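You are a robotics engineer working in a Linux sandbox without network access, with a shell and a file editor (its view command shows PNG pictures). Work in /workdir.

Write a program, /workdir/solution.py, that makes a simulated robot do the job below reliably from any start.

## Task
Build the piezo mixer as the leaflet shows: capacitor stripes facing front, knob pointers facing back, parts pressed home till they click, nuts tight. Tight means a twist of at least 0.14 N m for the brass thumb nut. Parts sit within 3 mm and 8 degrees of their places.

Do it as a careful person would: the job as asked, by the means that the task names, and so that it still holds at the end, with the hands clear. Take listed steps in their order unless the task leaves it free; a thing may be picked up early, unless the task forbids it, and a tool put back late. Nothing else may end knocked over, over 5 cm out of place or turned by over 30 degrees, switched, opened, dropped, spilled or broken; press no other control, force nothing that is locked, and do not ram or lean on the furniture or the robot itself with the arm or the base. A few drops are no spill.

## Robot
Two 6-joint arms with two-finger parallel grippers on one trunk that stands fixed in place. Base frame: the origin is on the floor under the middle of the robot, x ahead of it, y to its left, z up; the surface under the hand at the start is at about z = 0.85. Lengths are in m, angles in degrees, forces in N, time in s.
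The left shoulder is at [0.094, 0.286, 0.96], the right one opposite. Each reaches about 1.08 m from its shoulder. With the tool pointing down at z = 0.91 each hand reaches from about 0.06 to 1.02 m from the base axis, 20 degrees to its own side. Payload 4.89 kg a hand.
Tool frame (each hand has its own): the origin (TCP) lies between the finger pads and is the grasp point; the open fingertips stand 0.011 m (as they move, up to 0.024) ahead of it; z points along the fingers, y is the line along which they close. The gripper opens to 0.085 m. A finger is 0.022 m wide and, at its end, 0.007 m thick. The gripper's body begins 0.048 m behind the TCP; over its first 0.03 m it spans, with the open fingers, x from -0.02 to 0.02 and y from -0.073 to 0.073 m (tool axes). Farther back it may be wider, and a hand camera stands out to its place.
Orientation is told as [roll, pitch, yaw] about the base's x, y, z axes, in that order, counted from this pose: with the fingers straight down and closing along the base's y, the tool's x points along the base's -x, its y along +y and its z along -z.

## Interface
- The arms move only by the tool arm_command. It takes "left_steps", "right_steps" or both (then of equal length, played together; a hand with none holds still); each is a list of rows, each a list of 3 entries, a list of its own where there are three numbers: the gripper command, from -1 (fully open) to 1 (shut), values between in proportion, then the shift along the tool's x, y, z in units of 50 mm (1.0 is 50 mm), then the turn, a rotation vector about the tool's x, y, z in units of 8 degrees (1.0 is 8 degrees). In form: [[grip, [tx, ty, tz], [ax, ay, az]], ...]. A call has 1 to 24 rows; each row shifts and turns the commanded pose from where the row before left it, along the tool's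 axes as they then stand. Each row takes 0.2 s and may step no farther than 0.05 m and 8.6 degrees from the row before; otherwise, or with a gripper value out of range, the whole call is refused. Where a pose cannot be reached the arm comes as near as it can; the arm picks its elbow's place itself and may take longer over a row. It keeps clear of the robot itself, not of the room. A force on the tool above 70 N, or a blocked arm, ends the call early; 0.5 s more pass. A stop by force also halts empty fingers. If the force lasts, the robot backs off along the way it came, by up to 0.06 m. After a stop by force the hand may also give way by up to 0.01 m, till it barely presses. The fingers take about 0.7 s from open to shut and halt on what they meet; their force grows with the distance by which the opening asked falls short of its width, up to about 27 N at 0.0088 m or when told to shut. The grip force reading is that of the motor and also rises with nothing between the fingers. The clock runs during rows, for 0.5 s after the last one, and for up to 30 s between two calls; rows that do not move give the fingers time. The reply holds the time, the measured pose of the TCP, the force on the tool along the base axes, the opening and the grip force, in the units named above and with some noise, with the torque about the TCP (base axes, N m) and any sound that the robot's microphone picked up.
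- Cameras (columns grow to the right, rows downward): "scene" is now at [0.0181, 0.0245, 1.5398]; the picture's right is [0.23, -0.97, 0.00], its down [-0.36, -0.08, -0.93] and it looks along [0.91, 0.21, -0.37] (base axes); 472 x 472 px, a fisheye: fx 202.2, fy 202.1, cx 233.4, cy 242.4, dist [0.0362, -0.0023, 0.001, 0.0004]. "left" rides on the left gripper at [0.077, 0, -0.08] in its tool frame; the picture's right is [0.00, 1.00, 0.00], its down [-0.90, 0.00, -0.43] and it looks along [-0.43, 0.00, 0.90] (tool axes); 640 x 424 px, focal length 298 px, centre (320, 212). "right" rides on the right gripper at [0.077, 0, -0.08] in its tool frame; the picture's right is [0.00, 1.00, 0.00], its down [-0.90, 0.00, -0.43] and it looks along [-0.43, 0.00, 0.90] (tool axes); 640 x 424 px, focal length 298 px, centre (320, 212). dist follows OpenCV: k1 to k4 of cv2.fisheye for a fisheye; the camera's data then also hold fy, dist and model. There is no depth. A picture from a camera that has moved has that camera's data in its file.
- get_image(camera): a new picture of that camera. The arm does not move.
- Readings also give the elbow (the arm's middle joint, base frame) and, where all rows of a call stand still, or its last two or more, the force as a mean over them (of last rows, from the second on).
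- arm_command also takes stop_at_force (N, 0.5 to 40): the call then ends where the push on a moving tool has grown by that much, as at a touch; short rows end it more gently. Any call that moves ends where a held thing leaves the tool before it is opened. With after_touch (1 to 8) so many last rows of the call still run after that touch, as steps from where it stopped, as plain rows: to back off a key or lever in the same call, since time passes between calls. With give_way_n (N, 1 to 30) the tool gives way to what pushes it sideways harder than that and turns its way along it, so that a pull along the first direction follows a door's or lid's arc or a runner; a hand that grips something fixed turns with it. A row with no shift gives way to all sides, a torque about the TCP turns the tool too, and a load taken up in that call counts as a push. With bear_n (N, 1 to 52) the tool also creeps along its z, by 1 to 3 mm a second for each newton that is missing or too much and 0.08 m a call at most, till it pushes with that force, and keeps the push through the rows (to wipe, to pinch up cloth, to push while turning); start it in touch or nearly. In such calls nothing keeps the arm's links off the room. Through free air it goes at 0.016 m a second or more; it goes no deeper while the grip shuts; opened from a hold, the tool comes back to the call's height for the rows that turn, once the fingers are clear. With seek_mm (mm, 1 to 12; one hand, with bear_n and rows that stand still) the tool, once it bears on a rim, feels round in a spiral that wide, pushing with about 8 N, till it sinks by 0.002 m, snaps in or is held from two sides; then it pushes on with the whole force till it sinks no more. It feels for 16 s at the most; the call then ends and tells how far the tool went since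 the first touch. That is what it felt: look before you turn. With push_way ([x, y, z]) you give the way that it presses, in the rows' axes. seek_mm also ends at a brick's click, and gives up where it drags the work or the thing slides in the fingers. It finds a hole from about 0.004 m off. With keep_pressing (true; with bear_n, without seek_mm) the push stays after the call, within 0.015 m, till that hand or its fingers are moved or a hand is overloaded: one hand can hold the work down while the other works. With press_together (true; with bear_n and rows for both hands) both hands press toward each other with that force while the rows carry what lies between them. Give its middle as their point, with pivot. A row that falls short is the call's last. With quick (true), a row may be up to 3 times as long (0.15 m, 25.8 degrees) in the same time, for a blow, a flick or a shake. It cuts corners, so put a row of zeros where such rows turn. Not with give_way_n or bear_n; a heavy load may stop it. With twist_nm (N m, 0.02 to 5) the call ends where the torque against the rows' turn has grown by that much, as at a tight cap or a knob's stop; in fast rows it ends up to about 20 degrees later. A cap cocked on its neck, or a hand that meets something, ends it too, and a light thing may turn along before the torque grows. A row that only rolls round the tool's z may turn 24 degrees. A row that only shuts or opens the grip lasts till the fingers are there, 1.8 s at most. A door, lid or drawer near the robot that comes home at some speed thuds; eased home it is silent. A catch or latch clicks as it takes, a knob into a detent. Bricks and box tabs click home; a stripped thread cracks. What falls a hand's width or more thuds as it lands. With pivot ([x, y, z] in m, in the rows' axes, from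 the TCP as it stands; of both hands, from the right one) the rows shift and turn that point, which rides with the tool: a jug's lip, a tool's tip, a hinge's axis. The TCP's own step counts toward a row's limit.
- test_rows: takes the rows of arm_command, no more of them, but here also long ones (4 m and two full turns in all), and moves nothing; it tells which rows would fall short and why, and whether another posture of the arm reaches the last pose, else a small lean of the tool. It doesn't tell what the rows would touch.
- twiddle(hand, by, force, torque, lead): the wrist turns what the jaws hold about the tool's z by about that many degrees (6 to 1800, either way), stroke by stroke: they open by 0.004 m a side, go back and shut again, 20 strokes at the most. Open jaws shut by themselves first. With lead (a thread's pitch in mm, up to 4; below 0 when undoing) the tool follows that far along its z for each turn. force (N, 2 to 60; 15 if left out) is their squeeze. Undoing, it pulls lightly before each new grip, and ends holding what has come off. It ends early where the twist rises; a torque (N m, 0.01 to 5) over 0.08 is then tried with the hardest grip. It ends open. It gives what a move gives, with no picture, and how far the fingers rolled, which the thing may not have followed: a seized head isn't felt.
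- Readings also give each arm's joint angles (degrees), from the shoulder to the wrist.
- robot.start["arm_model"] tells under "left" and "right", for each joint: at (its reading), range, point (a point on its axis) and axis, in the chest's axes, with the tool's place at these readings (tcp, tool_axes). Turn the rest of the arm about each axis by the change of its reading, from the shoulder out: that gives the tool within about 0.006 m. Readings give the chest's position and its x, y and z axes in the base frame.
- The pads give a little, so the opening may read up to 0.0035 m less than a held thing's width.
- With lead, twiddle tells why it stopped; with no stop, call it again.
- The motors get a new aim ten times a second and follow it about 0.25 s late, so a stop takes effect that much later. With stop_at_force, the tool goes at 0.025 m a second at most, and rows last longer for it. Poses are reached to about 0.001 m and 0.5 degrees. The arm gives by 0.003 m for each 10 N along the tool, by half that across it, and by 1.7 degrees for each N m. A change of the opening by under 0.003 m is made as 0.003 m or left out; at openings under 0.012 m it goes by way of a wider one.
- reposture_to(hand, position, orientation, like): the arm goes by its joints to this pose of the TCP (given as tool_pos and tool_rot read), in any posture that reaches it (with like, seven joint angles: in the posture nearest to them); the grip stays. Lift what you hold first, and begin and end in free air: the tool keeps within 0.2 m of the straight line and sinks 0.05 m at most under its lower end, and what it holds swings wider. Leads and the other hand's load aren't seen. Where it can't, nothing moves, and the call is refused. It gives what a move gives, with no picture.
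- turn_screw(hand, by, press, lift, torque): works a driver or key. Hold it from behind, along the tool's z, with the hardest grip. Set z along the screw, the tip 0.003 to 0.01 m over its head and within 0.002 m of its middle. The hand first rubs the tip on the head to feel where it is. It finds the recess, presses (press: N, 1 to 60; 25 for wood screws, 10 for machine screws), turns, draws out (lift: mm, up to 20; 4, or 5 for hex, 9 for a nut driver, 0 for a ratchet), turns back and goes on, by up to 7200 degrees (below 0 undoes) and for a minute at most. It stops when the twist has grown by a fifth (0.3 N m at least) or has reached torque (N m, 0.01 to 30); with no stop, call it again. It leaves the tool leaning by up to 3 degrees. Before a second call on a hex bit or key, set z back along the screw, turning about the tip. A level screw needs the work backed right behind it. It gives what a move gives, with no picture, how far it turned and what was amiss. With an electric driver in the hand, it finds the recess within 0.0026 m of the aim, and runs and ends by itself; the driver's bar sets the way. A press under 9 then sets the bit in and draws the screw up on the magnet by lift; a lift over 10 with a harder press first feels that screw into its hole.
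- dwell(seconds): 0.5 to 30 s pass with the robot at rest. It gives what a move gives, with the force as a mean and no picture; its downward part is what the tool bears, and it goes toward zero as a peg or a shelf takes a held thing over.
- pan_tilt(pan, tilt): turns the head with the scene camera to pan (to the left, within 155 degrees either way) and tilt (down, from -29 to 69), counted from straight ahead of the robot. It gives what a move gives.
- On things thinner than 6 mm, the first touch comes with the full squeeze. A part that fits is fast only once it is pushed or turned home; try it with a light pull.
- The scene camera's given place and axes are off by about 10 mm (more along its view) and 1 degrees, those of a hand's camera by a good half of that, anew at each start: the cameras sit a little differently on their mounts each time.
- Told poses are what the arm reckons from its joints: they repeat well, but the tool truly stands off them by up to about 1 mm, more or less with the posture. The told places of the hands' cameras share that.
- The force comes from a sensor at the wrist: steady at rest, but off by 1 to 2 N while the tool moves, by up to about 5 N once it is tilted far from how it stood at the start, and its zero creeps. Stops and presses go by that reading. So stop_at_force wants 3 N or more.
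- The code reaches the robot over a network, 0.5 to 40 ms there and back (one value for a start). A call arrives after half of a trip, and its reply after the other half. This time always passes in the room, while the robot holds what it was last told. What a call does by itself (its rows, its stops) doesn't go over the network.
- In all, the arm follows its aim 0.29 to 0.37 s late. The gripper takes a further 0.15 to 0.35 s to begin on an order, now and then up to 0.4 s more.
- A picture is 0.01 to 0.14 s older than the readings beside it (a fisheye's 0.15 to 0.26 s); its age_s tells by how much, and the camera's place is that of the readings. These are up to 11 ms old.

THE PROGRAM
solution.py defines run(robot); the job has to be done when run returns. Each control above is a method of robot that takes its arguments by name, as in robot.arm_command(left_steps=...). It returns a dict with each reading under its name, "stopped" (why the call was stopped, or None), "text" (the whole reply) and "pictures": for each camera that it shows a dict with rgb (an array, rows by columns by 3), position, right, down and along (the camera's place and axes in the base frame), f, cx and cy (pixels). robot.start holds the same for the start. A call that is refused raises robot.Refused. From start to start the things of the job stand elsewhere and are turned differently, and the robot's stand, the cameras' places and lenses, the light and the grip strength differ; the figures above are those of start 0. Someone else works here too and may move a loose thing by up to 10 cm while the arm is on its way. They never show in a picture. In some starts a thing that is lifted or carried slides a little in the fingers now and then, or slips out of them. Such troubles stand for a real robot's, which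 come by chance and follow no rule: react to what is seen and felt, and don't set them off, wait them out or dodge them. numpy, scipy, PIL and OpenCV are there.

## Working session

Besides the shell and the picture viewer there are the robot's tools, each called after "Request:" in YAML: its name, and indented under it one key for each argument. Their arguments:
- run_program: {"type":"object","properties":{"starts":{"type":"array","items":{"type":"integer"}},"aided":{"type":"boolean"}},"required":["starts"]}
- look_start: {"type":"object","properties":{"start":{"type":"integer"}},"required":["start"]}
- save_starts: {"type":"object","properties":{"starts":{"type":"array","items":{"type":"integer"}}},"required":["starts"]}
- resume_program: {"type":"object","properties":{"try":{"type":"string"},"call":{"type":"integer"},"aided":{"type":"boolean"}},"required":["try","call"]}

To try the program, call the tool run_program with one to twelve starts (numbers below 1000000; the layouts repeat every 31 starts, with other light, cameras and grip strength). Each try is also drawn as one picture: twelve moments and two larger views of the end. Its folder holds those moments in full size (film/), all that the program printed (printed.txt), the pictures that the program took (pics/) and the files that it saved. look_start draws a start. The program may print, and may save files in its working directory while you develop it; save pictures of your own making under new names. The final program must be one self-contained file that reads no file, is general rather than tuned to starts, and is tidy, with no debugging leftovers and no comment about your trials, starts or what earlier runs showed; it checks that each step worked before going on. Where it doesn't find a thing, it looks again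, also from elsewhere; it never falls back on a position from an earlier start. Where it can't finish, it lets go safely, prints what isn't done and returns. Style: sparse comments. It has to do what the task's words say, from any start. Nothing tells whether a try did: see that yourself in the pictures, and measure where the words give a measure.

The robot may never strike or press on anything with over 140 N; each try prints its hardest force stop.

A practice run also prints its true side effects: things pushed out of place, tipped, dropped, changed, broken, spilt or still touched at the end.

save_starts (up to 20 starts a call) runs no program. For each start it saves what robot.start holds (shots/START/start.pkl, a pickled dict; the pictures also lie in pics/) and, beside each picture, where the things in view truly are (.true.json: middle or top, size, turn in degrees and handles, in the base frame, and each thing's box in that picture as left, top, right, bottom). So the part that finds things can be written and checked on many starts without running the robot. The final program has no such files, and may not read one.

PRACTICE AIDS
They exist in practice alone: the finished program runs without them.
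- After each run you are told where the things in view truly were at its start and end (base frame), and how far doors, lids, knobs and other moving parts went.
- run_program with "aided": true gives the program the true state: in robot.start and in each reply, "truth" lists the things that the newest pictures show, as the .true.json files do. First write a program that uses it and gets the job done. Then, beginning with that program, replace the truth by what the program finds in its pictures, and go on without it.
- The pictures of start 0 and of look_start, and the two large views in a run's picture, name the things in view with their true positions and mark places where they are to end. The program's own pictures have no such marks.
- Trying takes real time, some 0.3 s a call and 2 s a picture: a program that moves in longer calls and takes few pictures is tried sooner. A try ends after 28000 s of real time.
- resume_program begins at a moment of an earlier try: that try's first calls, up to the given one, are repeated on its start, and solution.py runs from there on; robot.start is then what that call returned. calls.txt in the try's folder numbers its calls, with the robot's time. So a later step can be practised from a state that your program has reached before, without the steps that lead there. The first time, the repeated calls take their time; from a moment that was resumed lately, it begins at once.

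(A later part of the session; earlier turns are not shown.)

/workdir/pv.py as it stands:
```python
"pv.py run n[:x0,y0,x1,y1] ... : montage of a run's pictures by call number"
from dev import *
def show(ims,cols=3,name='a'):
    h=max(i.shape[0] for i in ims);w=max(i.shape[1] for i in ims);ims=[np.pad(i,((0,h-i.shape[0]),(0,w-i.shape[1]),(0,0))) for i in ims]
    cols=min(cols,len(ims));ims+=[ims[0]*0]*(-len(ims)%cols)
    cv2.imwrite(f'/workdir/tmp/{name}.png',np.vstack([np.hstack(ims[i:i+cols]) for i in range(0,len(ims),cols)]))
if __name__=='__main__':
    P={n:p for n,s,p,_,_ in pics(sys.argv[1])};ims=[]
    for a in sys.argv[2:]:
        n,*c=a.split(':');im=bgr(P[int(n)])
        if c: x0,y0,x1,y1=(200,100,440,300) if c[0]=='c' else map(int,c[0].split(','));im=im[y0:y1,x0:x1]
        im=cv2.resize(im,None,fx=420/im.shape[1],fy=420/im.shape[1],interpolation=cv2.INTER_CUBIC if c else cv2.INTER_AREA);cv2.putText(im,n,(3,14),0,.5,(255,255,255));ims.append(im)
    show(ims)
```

```bash
cd /workdir && cat tmp/pf.py tmp/dg.py; cat rec.py | head -60; ls tmp/cases; ls runs
```

```text
from bm import *
import cProfile,pstats,dev
r=next(r for r in records('022_start70') if r[1]=='find');b=r[2];V=r[3]()[0]
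b.things[0].form=Form(chassis_solids(),'board',9);b.things[1].form=Form(rack_solids(),'pink',7)
inner=dev.pose_near;from rec import _K
def spy(views,form,point,ground=None):
    t0=time.process_time();T,level=inner(views,form,point,ground);like,area=likeness(views,form,T)
    print(next((k.name for k in _K.values() if k.form is form),'big'),len(views),ground is not None,level,f'l{like:.2f} f{fit_edges(views,form.shape,T,spread(.05,.1),(.8,))[1]:.2f} {time.process_time()-t0:.1f}s',end='; ')
    return T,level
dev.pose_near=spy
cProfile.run('b.find(V)','tmp/prof');print();pstats.Stats('tmp/prof').sort_stats('tottime').print_stats(8)
from bm import *
O={k:v for p in (0,1) for k,v in pickle.load(open(f'tmp/or_{p}.pkl','rb')).items()}
R={(r[0],r[1],r[3],r[4]):r for f in glob.glob(f'tmp/bm_{sys.argv[1]}_*.pkl') for r in pickle.load(open(f,'rb'))}
ims=[];lo,hi=int(sys.argv[2]),int(sys.argv[3]);k=0
for c in cases():
    for i,x in c['hits']:
        key=c['run'],c['n'],c['things'][i][0],x['tilt']
        if key not in R or key not in O: continue
        e=R[key][6]
        if e and e[0]<4 and e[1]<15 or (len(sys.argv)>4 and R[key][5]!=(sys.argv[4]=='board')): continue
        k+=1
        if not lo<=k<hi: continue
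        b,V=setup(c);lost=[t for t in b.things if t.pose is None and t.name==key[2]];b.show(V);t=b.things[i];f=t.form;T=O[key]
        def sc(T): 
            v,a=evidence(V,f.shape,T)[:,0];return f'f{fit_edges(V,f.shape,T,spread(.05,.1),(.8,))[1]:.2f} l{v/(a+20):.2f} v{v:.0f} gap{f.gap(T,b.ground_at(apply(T,f.middle),f))[0]/MM:.1f}'
        s0=sc(T);b.find(V);got=min([u for u in lost if u.pose is not None],key=lambda u:error(u,x),default=None)
        b.show(V,*lost)
        print(k,*key,len(V),'| true',s0,'| got',got and error(got,x),got and sc(got.pose))
        v=max(V,key=lambda v:likeness([v],f,T)[1]);a=crop(v,f.shape,T,190,margin=18);cv2.putText(a,str(k),(3,184),0,.5,(0,255,255))
        ims+=[a,crop(v,f.shape,got.pose if got else T,190,dots=bool(got),margin=18)]
show(ims,8)
"replay of recorded Bench calls"
from dev import *
from pv import show
import dev
class _U(pickle.Unpickler):
    def persistent_load(s,n): return globals()[n] if n!='robot' else None
Form.by_marks=None;Bench.backdrop=[]
_K={k.name:k for k,_ in leaflet_steps()}
def records(run,fresh=True):
    d=glob.glob(f'/workdir/runs/{run}')[0]
    R=_U(open(d+'/recs.pkl','rb')).load();C=calls(run)
    out=[]
    for n,name,b,args,truth in R:
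        def full(a):
            if isinstance(a,tuple) and a and a[0]=='view':
                p=C[a[1]][2]['pictures'][a[2]];v=View(p,a[6],a[3],a[4]) if len(a)>6 else View(p,pose(p['position'],np.stack([p['right'],p['down'],p['along']],1))@inv(LENS),LENS@a[3],a[4]);v.hands=a[5];v.n=a[1];v.side=a[2];return v
            return [full(x) for x in a] if isinstance(a,list) else a
        if fresh:
            for t in b.things:
                if t.name in _K: t.form=_K[t.name].form
        out.append((n,name,b,(lambda args=args,full=full:[full(a) for a in args]),truth,args[0].name if isinstance(args[0],Thing) else None))
    return out
def truth_of(truth,thing,T=None):
    T=thing.pose if T is None else T
    c=[t for t in truth if all(w in t['name'] for w in thing.name.split())]
    return min(c,key=lambda t:np.linalg.norm(t['centre']-apply(T,thing.form.middle))) if c else None
def yaw_err(T,t,period=360):
    v=-T[:3,2] if t['tilt']>60 else T[:3,0]
    return (np.degrees(np.arctan2(v[1],v[0]))-t['yaw']+period/2)%period-period/2
def crop(view,shape,T,size=300,dots=True,margin=8,gain=1):
    px=view.project(apply(T,shape.outer));c=(px.min(0)+px.max(0))/2;h=np.ptp(px,axis=0).max()/2+margin;s=size/2/h
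    M=np.array([[s,0,size/2-.5-s*c[0]],[0,s,size/2-.5-s*c[1]]])
    im=cv2.warpAffine(np.clip(view.rgb[:,:,::-1]*gain,0,255).astype('u1'),M,(size,size),flags=cv2.INTER_CUBIC)
    if dots:
        idx=view.edge_samples(shape,T)
        for u,v in view.project(apply(T,shape.edges[idx,:3]))@M[:,:2].T+M[:,2]: cv2.circle(im,(int(round(u)),int(round(v))),1,(255,0,255),-1)
    cv2.putText(im,str(view.n),(3,14),0,.5,(255,255,255))
    return im
if __name__=='__main__':
    ims=[]
    for run in sys.argv[2:]:
      for n,name,b,args,truth,tn in records(run):
        if tn and sys.argv[1] in tn:
            a=args();t=a[0];v=a[1] if name=='track_held' else a[1][0]
            try: getattr(b,name)(*a)
            except Trouble as e: print(n,e)
            if t.pose is not None: ims.append(crop(v,t.form.shape,t.pose))
    show(ims[:20],5)
def job_at(run,call):
    "the Job as it was at the last record up to a call"
    import rec
    r=[r for r in records(run) if r[0]<=call][-1];n,name,b,args,truth,tn=r
    try: getattr(b,name)(*args())
    except Trouble: pass
    job=Job(Stub(calls(run)[0][2]));job.bench=b;job.mixer=b.things[0];job.kinds={k.form:k for k in _K.values()}
    return job,truth
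def plan_at(run,call,step):
    job,truth=job_at(run,call);k,seat=leaflet_steps()[step];t=time.time()
    try:
        thing,route,final=job.plan(_K[k.name],seat)
013_start0.pkl
013_start1.pkl
013_start3.pkl
013_start4.pkl
014_start11.pkl
014_start12.pkl
014_start7.pkl
014_start9.pkl
015_start2.pkl
015_start30.pkl
015_start6.pkl
015_start7.pkl
016_start10.pkl
016_start13.pkl
016_start14.pkl
016_start15.pkl
017_start10.pkl
017_start13.pkl
017_start14.pkl
017_start2.pkl
017_start5.pkl
017_start6.pkl
017_start7.pkl
017_start8.pkl
018_start10.pkl
018_start13.pkl
018_start5.pkl
019_start0.pkl
019_start14.pkl
019_start15.pkl
019_start16.pkl
019_start17.pkl
019_start18.pkl
019_start19.pkl
019_start2.pkl
019_start20.pkl
019_start21.pkl
019_start22.pkl
019_start5.pkl
020_start17.pkl
020_start23.pkl
020_start24.pkl
020_start25.pkl
020_start26.pkl
020_start27.pkl
020_start28.pkl
020_start29.pkl
020_start30.pkl
020_start45.pkl
020_start50.pkl
020_start52.pkl
021_start32.pkl
021_start35.pkl
021_start39.pkl
021_start41.pkl
021_start43.pkl
021_start44.pkl
021_start45.pkl
021_start54.pkl
021_start58.pkl
021_start59.pkl
022_start63.pkl
022_start66.pkl
022_start70.pkl
022_start72.pkl
022_start74.pkl
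022_start76.pkl
022_start79.pkl
022_start85.pkl
022_start89.pkl
022_start90.pkl
023_start107.pkl
003_start0
004_start0
005_start0
006_start0
007_start1
007_start11
007_start2
007_start3
007_start7
007_start9
008_start0
008_start1
008_start10
008_start11
008_start2
008_start3
008_start4
008_start5
008_start6
008_start7
008_start8
008_start9
009_start1
010_start0
010_start1
010_start8
011_start4
011_start5
011_start6
012_start4
012_start5
012_start6
012_start8
013_start0
013_start1
013_start3
013_start4
014_start11
014_start12
014_start7
014_start9
015_start2
015_start30
015_start6
015_start7
016_start10
016_start13
016_start14
016_start15
017_start10
017_start13
017_start14
017_start2
017_start5
017_start6
017_start7
017_start8
018_start10
018_start13
018_start5
019_start0
019_start14
019_start15
019_start16
019_start17
019_start18
019_start19
019_start2
019_start20
019_start21
019_start22
019_start5
020_start17
020_start23
020_start24
020_start25
020_start26
020_start27
020_start28
020_start29
020_start30
020_start45
020_start50
020_start52
021_start32
021_start33
021_start35
021_start37
021_start39
021_start41
021_start43
021_start44
021_start45
021_start54
021_start58
021_start59
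022_start63
022_start66
022_start70
022_start72
022_start74
022_start76
022_start79
022_start85
022_start89
022_start90
023_start100
023_start101
023_start102
023_start103
023_start104
023_start105
023_start106
023_start107
023_start108
023_start109
zz
```

```bash
cd /workdir && cat src/55_grasp.py src/65_kinds.py src/70_route.py
```

```text
FINGER_GAP, RELEASE_GAP = 5 * MM, 3.5 * MM


class Grasps:
    """Ways to pinch a part: tool poses in its frame, with widths and costs."""

    def __init__(self, pinches, angles=range(0, 360, 5)):
        """angles: of the fingers about the closing axis; at 0 they lie across the part, at 90 they point down it."""
        rows = []
        for axis, width, middle, deep, cost in pinches:
            for angle in angles:
                z = rot(axis, angle) @ np.cross(axis, EZ)
                rows.append(np.r_[np.cross(axis, z), axis, z, np.r_[middle, width, deep] * MM, cost])
        rows = np.array(rows)
        self.axes, self.middle = rows[:, :9].reshape(-1, 3, 3).transpose(0, 2, 1), rows[:, 9:12]
        self.width, self.deep, self.cost = rows[:, 12], rows[:, 13:14], rows[:, 14]

    def where(self, chosen):
        some = copy.copy(self)
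        vars(some).update({name: values[chosen] for name, values in vars(self).items()})
        return some

    def clear_of(self, floors):
        """Tool poses with the fingertips kept above floors (normal and height in the part's frame), and their costs."""
        x, y, z = np.moveaxis(self.axes, 2, 0)
        tip = self.middle + self.deep * z
        usable = np.ones(len(tip), bool)
        for normal, height in [*floors] * 2:
            low = tip @ normal - 11 * MM * np.abs(x @ normal) - (self.width / 2 + 12 * MM) * np.abs(y @ normal)
            way = normal - (y @ normal)[:, None] * y
            tip = tip + way * (np.maximum(height - low, 0) / np.maximum(way @ normal, 0.1))[:, None]
            usable &= z @ normal < -0.35
        past, aside = dot(tip - self.middle, z), np.abs(dot(tip - self.middle, x))
        usable &= (past > 0) & (aside < 11 * MM)
        tools = np.tile(np.eye(4), (len(tip), 1, 1))
        tools[:, :3, :3], tools[:, :3, 3] = self.axes, tip - finger_reach(self.width)[:, None] * z
        cost = self.cost + 0.4 * np.maximum(5 - past / MM, 0) + 0.3 * np.maximum(aside / MM - 5, 0)
        return tools[usable], self.width[usable], cost[usable]


def flat_pinches(axis, width, height, deep, cost=0.0, y=0.0):
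    """Pinches of two faces at a height of the part (mm), with the fingertips reaching deep past that point."""
    return [(s * axis, width, (0, y, height), deep, cost) for s in (-1, 1)]


def round_pinches(width, height, deep, cost=0.0, angles=range(0, 360, 10)):
    return [(rot(EZ, angle) @ EY, width, (0, 0, height), deep, cost) for angle in angles]


def loose_pinches(points):
    """Level pinches across a thing however it lies, given by points about its middle; skew ones cost more."""
    axes, pinches = np.array([rot(EZ, angle) @ EY for angle in range(0, 360, 10)]), []
    for aside in (0, -7, 7):
        spans = [points[np.abs(points @ np.cross(axis, EZ) / MM - aside) < 11] @ axis / MM for axis in axes]
        widths = np.array([np.ptp(span) for span in spans])
        skew = widths - np.min([np.roll(widths, k) for k in range(-4, 5)], 0)
        pinches += [(axis, np.ceil(width), axis * (span.min() + width / 2) + aside * np.cross(axis, EZ) + 2 * EZ,
                     9, (extra + abs(aside)) / 2) for axis, span, width, extra in zip(axes, spans, widths, skew)]
    return pinches


def level_floor(at, height=TABLE):
    """A plane just over a height, in the frame of a part at a pose."""
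    return at[2, :3], height + 2 * MM - at[2, 3]


def posture(side, tools, lift=0.05):
    """Joint angles at tool poses, and what each costs: infinite where it, or the way up from it, is out of reach."""
    q, fine = joints_for(side, tools)
    high, fine_high = joints_for(side, shifted(tools, lift * EZ))
    lean = np.degrees(np.arccos(np.clip(-tools[:, 2, 2], -1, 1)))
    cost = (lean / 30) ** 2 + np.maximum(30 - high[:, 2], 0) / 10 + np.maximum(np.abs(q[:, 5]) - 150, 0) / 15
    return q, np.where(fine & fine_high & (lean < 68) & (np.abs(high - q).max(1) < 45), cost, np.inf)


class Carry:
    """One hand's plan to take a part from one pose to another."""

    def __init__(self, arm, grasp, width, end, cost):
        self.arm, self.grasp, self.width, self.end, self.cost = arm, grasp, width, end, cost
        self.loose = False


def plan_carry(arm, grasps, start, ends, floors, relief, extra=None):
    """The cheapest carry from start to any of ends, or None; extra gives further costs of grasps."""
    around = relief.under(start[:3, 3] + 0.022 * SPINS[::9, :3, 0], 4).round(3)
    heights = {TABLE, *around[around < start[2, 3] + 0.02].astype(float).round(3)}
    held, width, cost = map(np.concatenate, zip(*(grasps.clear_of([level_floor(start, h), *floors]) for h in heights)))
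    if not len(held):
        return None
    q_pick, pick_cost = posture(arm.side, start @ held)
    cost = cost + pick_cost + 6 * np.abs((start @ held)[:, 2, 1]) + np.abs(q_pick[:, 5] - arm.joints[5]) / 600
    if extra:
        cost = cost + extra(held)
    usable = np.isfinite(cost) & relief.arm_clear(arm.side, q_pick)
    if not usable.any():
        return None
    held, width, cost, q_pick = held[usable], width[usable], cost[usable], q_pick[usable]
    places = (np.array(ends)[:, None] @ held).reshape(-1, 4, 4)
    of = np.tile(np.arange(len(held)), len(ends))
    q_place, place_cost = posture(arm.side, places)
    total = cost[of] + place_cost + np.abs(q_place[:, 5] - q_pick[of, 5]) / 400
    order = np.argsort(total)[:np.isfinite(total).sum()]
    pick_room, best = np.full(len(held), -1), None
    for first in range(0, len(order), 60):
        batch = order[first:first + 60]
        if best and total[batch[0]] >= best.cost:
            break
        batch = batch[relief.arm_clear(arm.side, q_place[batch])]
        for w in np.unique(width[of[batch]]):
            some = batch[width[of[batch]] == w]
            new = np.unique(of[some][pick_room[of[some]] < 0])
            pick_room[new] = relief.room_for(start @ held[new], w + 2 * FINGER_GAP, w)
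            some = some[pick_room[of[some]] > 0]
            for k, room in zip(some, relief.room_for(places[some], w + 2 * RELEASE_GAP, w)):
                price = total[k] + 1.5 * (2 - pick_room[of[k]]) + 0.7 * (2 - room)
                if room and (best is None or price < best.cost):
                    best = Carry(arm, held[of[k]], w, ends[k // len(held)], price)
    return best


def on_chassis(place, height, yaw=0):
    return pose(np.r_[place, height] * MM, rot(EZ, yaw))


class Kind:
    """A kind of part: how it is held, how its seat takes it and which turns of it are alike.

    Above its seat it first touches at the height rim; the fingertips stay above floor in its own frame (mm).
    Parts that never lie upright have grasps to give them to the other hand with.
    """

    def __init__(self, name, form, pinches, floor, rim, turns=(0,), lean=25, force=27, give=None):
        self.name, self.form, self.grasps, self.give = name, form, Grasps(pinches), give
        self.floor, self.rim, self.lean, self.force = (EZ, floor * MM), rim * MM, lean, force
        self.turns = [pose(R=rot(EZ, turn)) for turn in turns]

    def steep(self, grasps):
        """Costs of grasps for putting the part in."""
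        lean = np.degrees(np.arccos(np.clip(-grasps[:, 2, 2], -1, 1)))
        return np.where(lean < self.lean + 1, lean / 25, np.inf)


def leaflet_steps():
    """The parts and their seats on the chassis, in the leaflet's order."""
    upright, on_side, on_head = np.eye(3), rot(EX, 90), rot(EX, 180)
    rolled = [upright, *(on_side @ rot(EZ, angle) for angle in range(0, 360, 60)), on_head]
    battery = Kind("battery", Form(battery_solids(), "teal", 4.5, [upright, on_side, rot(EY, -90)], by_marks=print_up),
                   flat_pinches(EY, 26, 10, 8), 7, 6)
    beside_stripe = ((range(70, 111, 10), 0), ((0, 180), 1), (range(250, 291, 10), 2))
    capacitor = Kind("capacitor", Form(capacitor_solids(), "purple", 3.5, rolled, spin=1, by_marks=striped),
                     [p for angles, cost in beside_stripe
                      for height, deep, more in ((13, 10, 0), (16, 6, 1), (19, 5, 2.5))
                      for p in round_pinches(21.3, height, deep, cost + more, angles)], 3, 7,
                     give=Grasps(round_pinches(21.3, -4, 8, angles=range(0, 360, 5)), [0]))
    module = Kind("module", Form(module_solids(), "orange", 4.5, [upright, on_side, on_head]),
                  [p for axis in (EX, EY) for p in flat_pinches(axis, 27.8, 8, 8) + flat_pinches(axis, 27.8, 11, 3, 1)],
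                  2.5, 6.6, range(0, 360, 90))
    panel = Kind("panel", Form(panel_solids(), "grey", 8, stand=12),
                 flat_pinches(EX, 53, 12, 8, y=6), 5, 13.7, lean=35, force=8)
    nut = Kind("nut", Form(nut_solids(), "brass", 3, [upright, on_side], yaw=0), round_pinches(20, 5, 3), 2, 9.8,
               range(0, 360, 30), lean=0, force=8)
    steps = [(battery, on_chassis(BATTERY_BAY, BOARD + 0.7))]
    steps += [(capacitor, on_chassis(place, SOCKET_TOP + 0.4)) for place in CAP_SOCKETS]
    steps += [(module, on_chassis(MODULE_SOCKET, SOCKET_TOP + 0.4))]
    for colour, x in CHANNEL_X.items():
        sides = flat_pinches(EY, 39, 15.7, 8) + flat_pinches(EY, 39, 15.7, 2.5, 1)
        card = Kind(f"{colour} card", Form(card_solids(colour), colour, 4, [rot(EY, 90), on_head]),
                    flat_pinches(EX, 11.6, 19.7, 7) + sides, 4.7, 6.5, (0, 180), give=Grasps(sides, range(-15, 16, 5)))
        steps += [(card, on_chassis((x, 0), SLOT_TOP + 0.7))]
    steps += [(panel, on_chassis((0, 0), POST_TOP - 0.4))]
    steps += [(nut, on_chassis(place, POST_TOP + 1.7)) for place in POSTS]
    for colour, place in SHAFTS.items():
        across = 27.4 if colour == "black" else 19.4
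        form = Form(knob_solids(colour, across), colour, 3, rolled, spin=1,
                    by_marks=functools.partial(pointed, across / 2))
        knob = Kind(f"{colour} knob", form, round_pinches(across, 8, 5), 3, 10.2, force=19)
        steps += [(knob, on_chassis(place, POST_TOP + 3.5))]
    return steps


def cheapest(carries):
    return min(filter(None, carries), key=lambda carry: carry.cost, default=None)


def price(route):
    """How awkward one carry or a hand-over is; the slant that each hand-over has doesn't count."""
    return sum(carry.cost for carry in route) - 5 * (len(route) - 1) if route else np.inf


class Planner:
    """Finds the way of one part to its seat: in one hand, from hand to hand, or first to a stop-over."""

    def __init__(self, arms, bench, kind, thing, seats):
        self.arms, self.kind, self.seats, self.start = arms, kind, seats, thing.pose
        self.relief = bench.relief(thing)
        self.spots = bench.free_spots(self.relief)

    def carry(self, grasps, start, ends, floors=(), extra=None):
        return cheapest(plan_carry(arm, grasps, start, ends, floors, self.relief, extra) for arm in self.arms)

    def finish(self, start):
        """The one or two carries that bring the part from a pose into its seat, or None."""
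        kind = self.kind
        direct = self.carry(kind.grasps, start, self.seats, [kind.floor], kind.steep)
        routes = [direct and [direct]]
        if kind.give and price(routes[0]) > 4:
            routes += [self.hand_over(start, *pair) for pair in (self.arms, self.arms[::-1])]
        return min(routes, key=price)

    def hand_over(self, start, giver, taker):
        side = SIDE[taker.side]
        give = plan_carry(giver, self.kind.give, start, [start], [], self.relief)
        for spot in self.spots if give else ():
            offer = pose(spot + 0.085 * EZ, rot(EX, 45 * side) @ rot(EZ, 90 * side) @ DOWN)
            q, cost = posture(giver.side, offer[None])
            if np.isfinite(cost[0]) and self.relief.arm_clear(giver.side, q)[0]:
                give.end = offer @ inv(give.grasp)
                if take := self.take_over(taker, give.end, give.grasp, give.width):
                    return [give, take]
        return None

    def take_over(self, taker, start, other_grasp, other_width):
        """The carry that takes the part at a pose out of the other hand and into its seat."""
        kind, fingers = self.kind, finger_shape(round(other_width / MM))
        width = round(kind.grasps.width.min() / MM)
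        tips = hand_points(width + 14, width)[0][::3]

        def clear_of_giver(grasps):
            cost = kind.steep(grasps)
            usable = np.flatnonzero(np.isfinite(cost))
            into = inv(other_grasp) @ grasps[usable]
            gap = fingers.depth(tips @ into[:, :3, :3].transpose(0, 2, 1) + into[:, None, :3, 3]).min(1)
            cost[usable] += np.where(gap > 2 * MM, np.maximum(5 - gap / MM, 0) / 3, np.inf)
            return cost

        grasps = kind.grasps.where(kind.grasps.width < (width + 2) * MM)
        return plan_carry(taker, grasps, start, self.seats, [kind.floor], self.relief, clear_of_giver)

    def stop_over(self, limit):
        """A carry to a bare spot from where the part goes on at a price under limit, or lies nearer to upright."""
        form, start, fallback = self.kind.form, self.start, None
        rests = [rest for rest in form.rests if not (self.kind.give and rest[2, 2] > 0.9)]
        for spot in self.spots[:2]:
            for rest in rests:
                ends = list(form.lying(spot, [rest], 30))
                while ends and (carry := self.carry(self.kind.grasps, start, ends, [level_floor(ends[0])])):
                    if max(price(self.finish(carry.end)), carry.cost) < limit:
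                        return carry
                    if rest[2, 2] > start[2, 2] + 0.5 and limit == np.inf:
                        fallback = fallback or carry
                    ends = [end for end in ends if gap_between(end, carry.end)[1] > 40]
        return fallback

    def fetch(self):
        """A carry to a bare spot in whatever pinch reaches the part, which tips it towards its usual way of lying."""
        form, start = self.kind.form, self.start
        middle = pose(apply(start, form.middle))
        grasps = Grasps(loose_pinches(apply(start, form.shape.points) - middle[:3, 3]), range(30, 155, 10))
        up = start[:3, :3] @ form.rests[0][2]
        up = -up if up[2] < 0 and self.kind.name.endswith("card") else up
        lean = math.degrees(math.acos(np.clip(up[2], -1, 1))) * (self.kind.name != "capacitor")
        for tip in sorted({min(lean, most) * (lean > 25) for most in (70, 50, 0)}, reverse=True):
            turns = [rot(EZ, yaw) @ rot(unit(np.cross(up + 1e-6, EZ)), tip) @ start[:3, :3]
                     for yaw in range(0, 360, 45)]
            ends = [shifted(end, 6 * MM * EZ) @ inv(start) @ middle
                    for spot in self.spots[:2] for end in form.rested(form.at(spot, np.array(turns)))]
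            if ends and (carry := self.carry(grasps, middle, ends, [level_floor(ends[0])])):
                carry.grasp, carry.end = inv(start) @ middle @ carry.grasp, carry.end @ inv(middle) @ start
                carry.loose = True
                return carry
        return None
```

```bash
cd /workdir && cat ed.py tmp/cand.py tmp/cp.py; cat exp/logged.py; cat build.py
```

```text
def sub(f,a,b):
    import glob
    f=glob.glob(f'/workdir/src/{f}*')[0] if f.isdigit() else f
    s=open(f).read();assert s.count(a)==1,(f,s.count(a),a);open(f,'w').write(s.replace(a,b))
def between(f,a,b,new):
    "replaces from the start of a up to (not including) b"
    import glob
    f=glob.glob(f'/workdir/src/{f}*')[0] if f.isdigit() else f
    s=open(f).read();assert s.count(a)==1,(f,s.count(a),a);i=s.index(a);j=s.index(b,i+1) if b else len(s);open(f,'w').write(s[:i]+new+s[j:])
from bm import *
import dev
part=int(sys.argv[1]);runs={};out=[];inner=dev.pose_near;cur={}
def spy(views,form,point,ground=None):
    T,level=inner(views,form,point,ground);like,area=likeness(views,form,T)
    found=fit_edges(views,form.shape,T,spread(.05,.1),(.8,))[1]
    name=next((k.name for k in _K.values() if k.form is form),'big');m=apply(T,form.middle)
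    d=min([np.linalg.norm(m-x['centre']) for x in cur['truth'] if all(w in x['name'] for w in name.split())],default=1)
    d2=min([np.linalg.norm(m-x['centre']) for x in cur['truth']],default=1)
    b=cur['b'];free=not any(overlap(form,T,t.form,t.pose) for t in b.things if t.pose is not None) and b.on_mat(m)
    out.append((cur['run'],cur['n'],len(views),name,found,float(like),float(area),d,d2,ground is not None,free,level))
    return T,level
dev.pose_near=spy
from rec import _K
for c in cases():
    if runs.setdefault(c['run'],len(runs))%2!=part: continue
    b,V=setup(c);cur.update(c,b=b);b.find(V)
for run in sorted(glob.glob('runs/022_*')+glob.glob('runs/020_*'))[part::2]:
    run=run[5:];r=next(r for r in records(run) if r[1]=='find');b=r[2];V=r[3]()[0]
    b.things[0].form=Form(chassis_solids(),'board',9);b.things[1].form=Form(rack_solids(),'pink',7)
    tr=[t for c in calls(run)[:30] for t in c[2].get('truth') or []]
    cur.update(run=run,n=0,truth=tr,b=b);t0=time.process_time();b.find(V);print(run,round(time.process_time()-t0),[t.name for t in b.things if t.pose is None],flush=True)
pickle.dump(out,open(f'tmp/cand_{part}.pkl','wb'))


import pickle as _pk, time as _tm, traceback as _tb
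_OUT = open("out.txt", "w")
_LOG, _STATES, _TRACKS = [], [], []


def dbg(*a):
    with np.printoptions(precision=1, suppress=True, linewidth=200):
        print(*(np.array(x) if isinstance(x, tuple) else x for x in a), file=_OUT, flush=True)


class Logged:
    def __init__(self, robot):
        self._r, self.start, self.Refused, self._n, self._p = robot, robot.start, robot.Refused, 0, 0
        self._limit = 1e9
        _LOG.append(("start", {}, robot.start))

    def __getattr__(self, name):
        def call(**k):
            t0 = _tm.time()
            _sabotage(self, k)
            r = getattr(self._r, name)(**k)
            r["real"] = _tm.time() - t0
            self._n += 1
            _LOG.append((name, k, r))
            opts = {a: (len(b) if a.endswith("steps") else b) for a, b in k.items() if a != "push_way"}
            if name == "get_image":
                dbg(f"#{self._n} pic", k["camera"], f"r{r['real']:.1f}")
                return r
            if r["time"] > self._limit:
                raise RuntimeError("out of time")
            s = k.get("hand") or ("left" if "left_steps" in k else "right")
            extra = [l for l in r["text"].split("\n") if not l.startswith(("time", "left_", "right_", "chest", "head", "hardest", "stops so", "left joints", "right joints"))]
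            if s + "_tool_pos" in r:
                dbg(f"#{self._n} t{r['time']} r{r['real']:.1f} {name if name != 'arm_command' else ''} {opts} p{r[s+'_tool_pos']} F{r[s+'_force']} w{r[s+'_gripper_width']*1000:.1f} g{r[s+'_gripper_force']}", *extra)
            return r
        return call


def logged(job):
    def run(robot):
        t = _tm.time(), _tm.process_time()
        try:
            job(Logged(robot))
        except Exception:
            dbg(_tb.format_exc()); print(_tb.format_exc()[-200:])
        _pk.dump(_LOG, open("log.pkl", "wb"))
        _pk.dump(_TRACKS, open("tracks.pkl", "wb"))
        with open("recs.pkl", "wb") as f:
            _Pickler(f).dump(_RECS)
        print("real", round(_tm.time() - t[0]), "cpu", round(_tm.process_time() - t[1]), "from", _tm.strftime("%X", _tm.gmtime(t[0])))
    return run


def DIFF(A, B, axes=np.eye(3)):
    return np.r_[axes.T @ (B[:3, 3] - A[:3, 3]) / MM, axes.T @ rotvec(B[:3, :3] @ A[:3, :3].T)]


def ERR(thing, T=None):
    T = thing.pose if T is None else T
    truth = next((r["truth"] for _, _, r in _LOG[::-1] if r.get("truth")), [])
    shape = thing.form.shape
    middle = apply(T, (0, 0, 0.037) if thing.name == "chassis" else shape.middle)
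    c = [t for t in truth if all(w in t["name"] for w in thing.name.split())]
    if not c:
        return "E-"
    t = min(c, key=lambda t: np.linalg.norm(t["centre"] - middle))
    _TRACKS.append((len(_LOG) - 1, thing.name, T, t))
    tilt = np.degrees(np.arccos(np.clip(T[2, 2], -1, 1)))
    v = -T[:3, 2] if t["tilt"] > 60 else T[:3, 0]
    period = 90 if thing.name == "module" else 180 if "card" in thing.name or t["tilt"] > 60 else 360
    yaw = (np.degrees(np.arctan2(v[1], v[0])) - t["yaw"] + period / 2) % period - period / 2
    return f"E{((middle - t['centre']) / MM).round(1)} tilt {tilt:.0f}/{t['tilt']} yaw {0 if thing.name == 'nut' else yaw:.1f}"


class _Pickler(_pk.Pickler):
    def persistent_id(self, o):
        if isinstance(o, (type, type(dbg))) and globals().get(o.__name__) is o:
            return o.__name__
        if isinstance(o, Logged):
            return "robot"


def CHECKPOINT(job, done):
    things = [(t.name, t.pose, t.level) for t in job.bench.things]
    if done == 0:
        with open("job.pkl", "wb") as f:
            _Pickler(f).dump(job)
    _STATES.append((len(_LOG) - 1, things))
    _pk.dump(_STATES, open("states.pkl", "wb"))
    return f"cpu {_tm.process_time():.0f}"


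_RECS = []


def _record(cls, name):
    inner = getattr(cls, name)

    def light(a, twin):
        if isinstance(a, View):
            return ("view", a.n, a.side, a.mount, a.tint, list(a.hands), a.tool)
        return [light(x, twin) for x in a] if isinstance(a, list) else twin.get(a, a) if isinstance(a, Thing) else a

    def outer(bench, *a):
        b = copy.copy(bench)
        twin = {t: copy.copy(t) for t in bench.things}
        b.things = list(twin.values())
        truth = next((r["truth"] for _, _, r in _LOG[::-1] if r.get("truth")), [])
        _RECS.append((len(_LOG) - 1, name, b, [light(x, twin) for x in a], truth))
        return inner(bench, *a)
    setattr(cls, name, outer)


for _name in ("track", "track_held", "find"):
    _record(Bench, _name)
_view, _job_fit, _job_init = Arm.view, Job.fit, Job.__init__


def _numbered(arm, picture):
    view = _view(arm, picture)
    view.n, view.side = (0 if picture is arm.robot.start["pictures"].get(arm.side) else len(_LOG) - 1), arm.side
    return view


def _some_steps(job, robot):
    _job_init(job, robot)
    key = np.r_[robot.start["left_tool_pos"], robot.start["right_tool_pos"]]
    steps, drops = next((steps for at, steps in PLANS if np.abs(key - at).max() < 0.002), (range(18), [0]))
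    job.steps = [job.steps[i] for i in steps]
    robot._job, robot._drops, robot._left = job, (drops * 18)[:len(steps)], 0
    robot._limit = 500 + 130 * len(job.steps) + 100 * sum(robot._drops)


def _fit(job, kind, seat):
    job.robot._left = job.robot._drops.pop(0)
    return _job_fit(job, kind, seat)


Job.fit = _fit
_CHAOS = np.random.default_rng()


def _sabotage(robot, k):
    for arm in robot._job.arms:
        rows = k.get(arm.side + "_steps")
        if robot._left and rows and arm.load and len(k) == 1 and len(rows) >= 5:
            robot._left -= 1
            n = int(_CHAOS.integers(len(rows) // 3, len(rows) - 1))
            grip = float(np.clip(1 - (arm.width + 0.012) / 0.0425, -1, 1))
            k[arm.side + "_steps"] = rows[:n] + [[grip, *r[1:]] for r in rows[n:n + 3]]
            dbg("SABOTAGE", n, len(rows))
            robot._r.arm_command(**k)
            robot._r.dwell(seconds=0.5)
            k[arm.side + "_steps"] = [[1.0, [0, 0, 0], [0, 0, 0]]]


Arm.view, Job.__init__ = _numbered, _some_steps
import os,sys,glob,pickle,numpy as np
# build.py final | debug [start=steps ...]   (steps as np.r_ takes them; other starts do all)
mode=sys.argv[1]
src=''.join(open(f).read() for f in sorted(glob.glob('/workdir/src/*.py')))
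if mode=='final':
    src=''.join(l for l in src.splitlines(True) if not l.lstrip().startswith('dbg('))
else:
    plans=[]
    for a in sys.argv[2:]:
        starts,steps=a.split('=');steps,_,drops=steps.partition('/')
        for s in starts.split(','):
            st=pickle.load(open(f'/workdir/shots/{int(s)%31}/start.pkl','rb'))
            plans.append(([float(x) for x in (*st['left_tool_pos'],*st['right_tool_pos'])],(eval(f'np.r_[{steps}]').tolist(),eval(f'np.r_[{drops or 0}]').tolist())))
    src+=open('/workdir/exp/logged.py').read()+(open(os.environ['EXTRA']).read() if 'EXTRA' in os.environ else '')+f'\nPLANS = {plans}\n\nrun = logged(run)\n'
compile(src,'s','exec');open('/workdir/solution.py','w').write(src);print(len(src.splitlines()),'lines')cat: tmp/cp.py: No such file or directory
```

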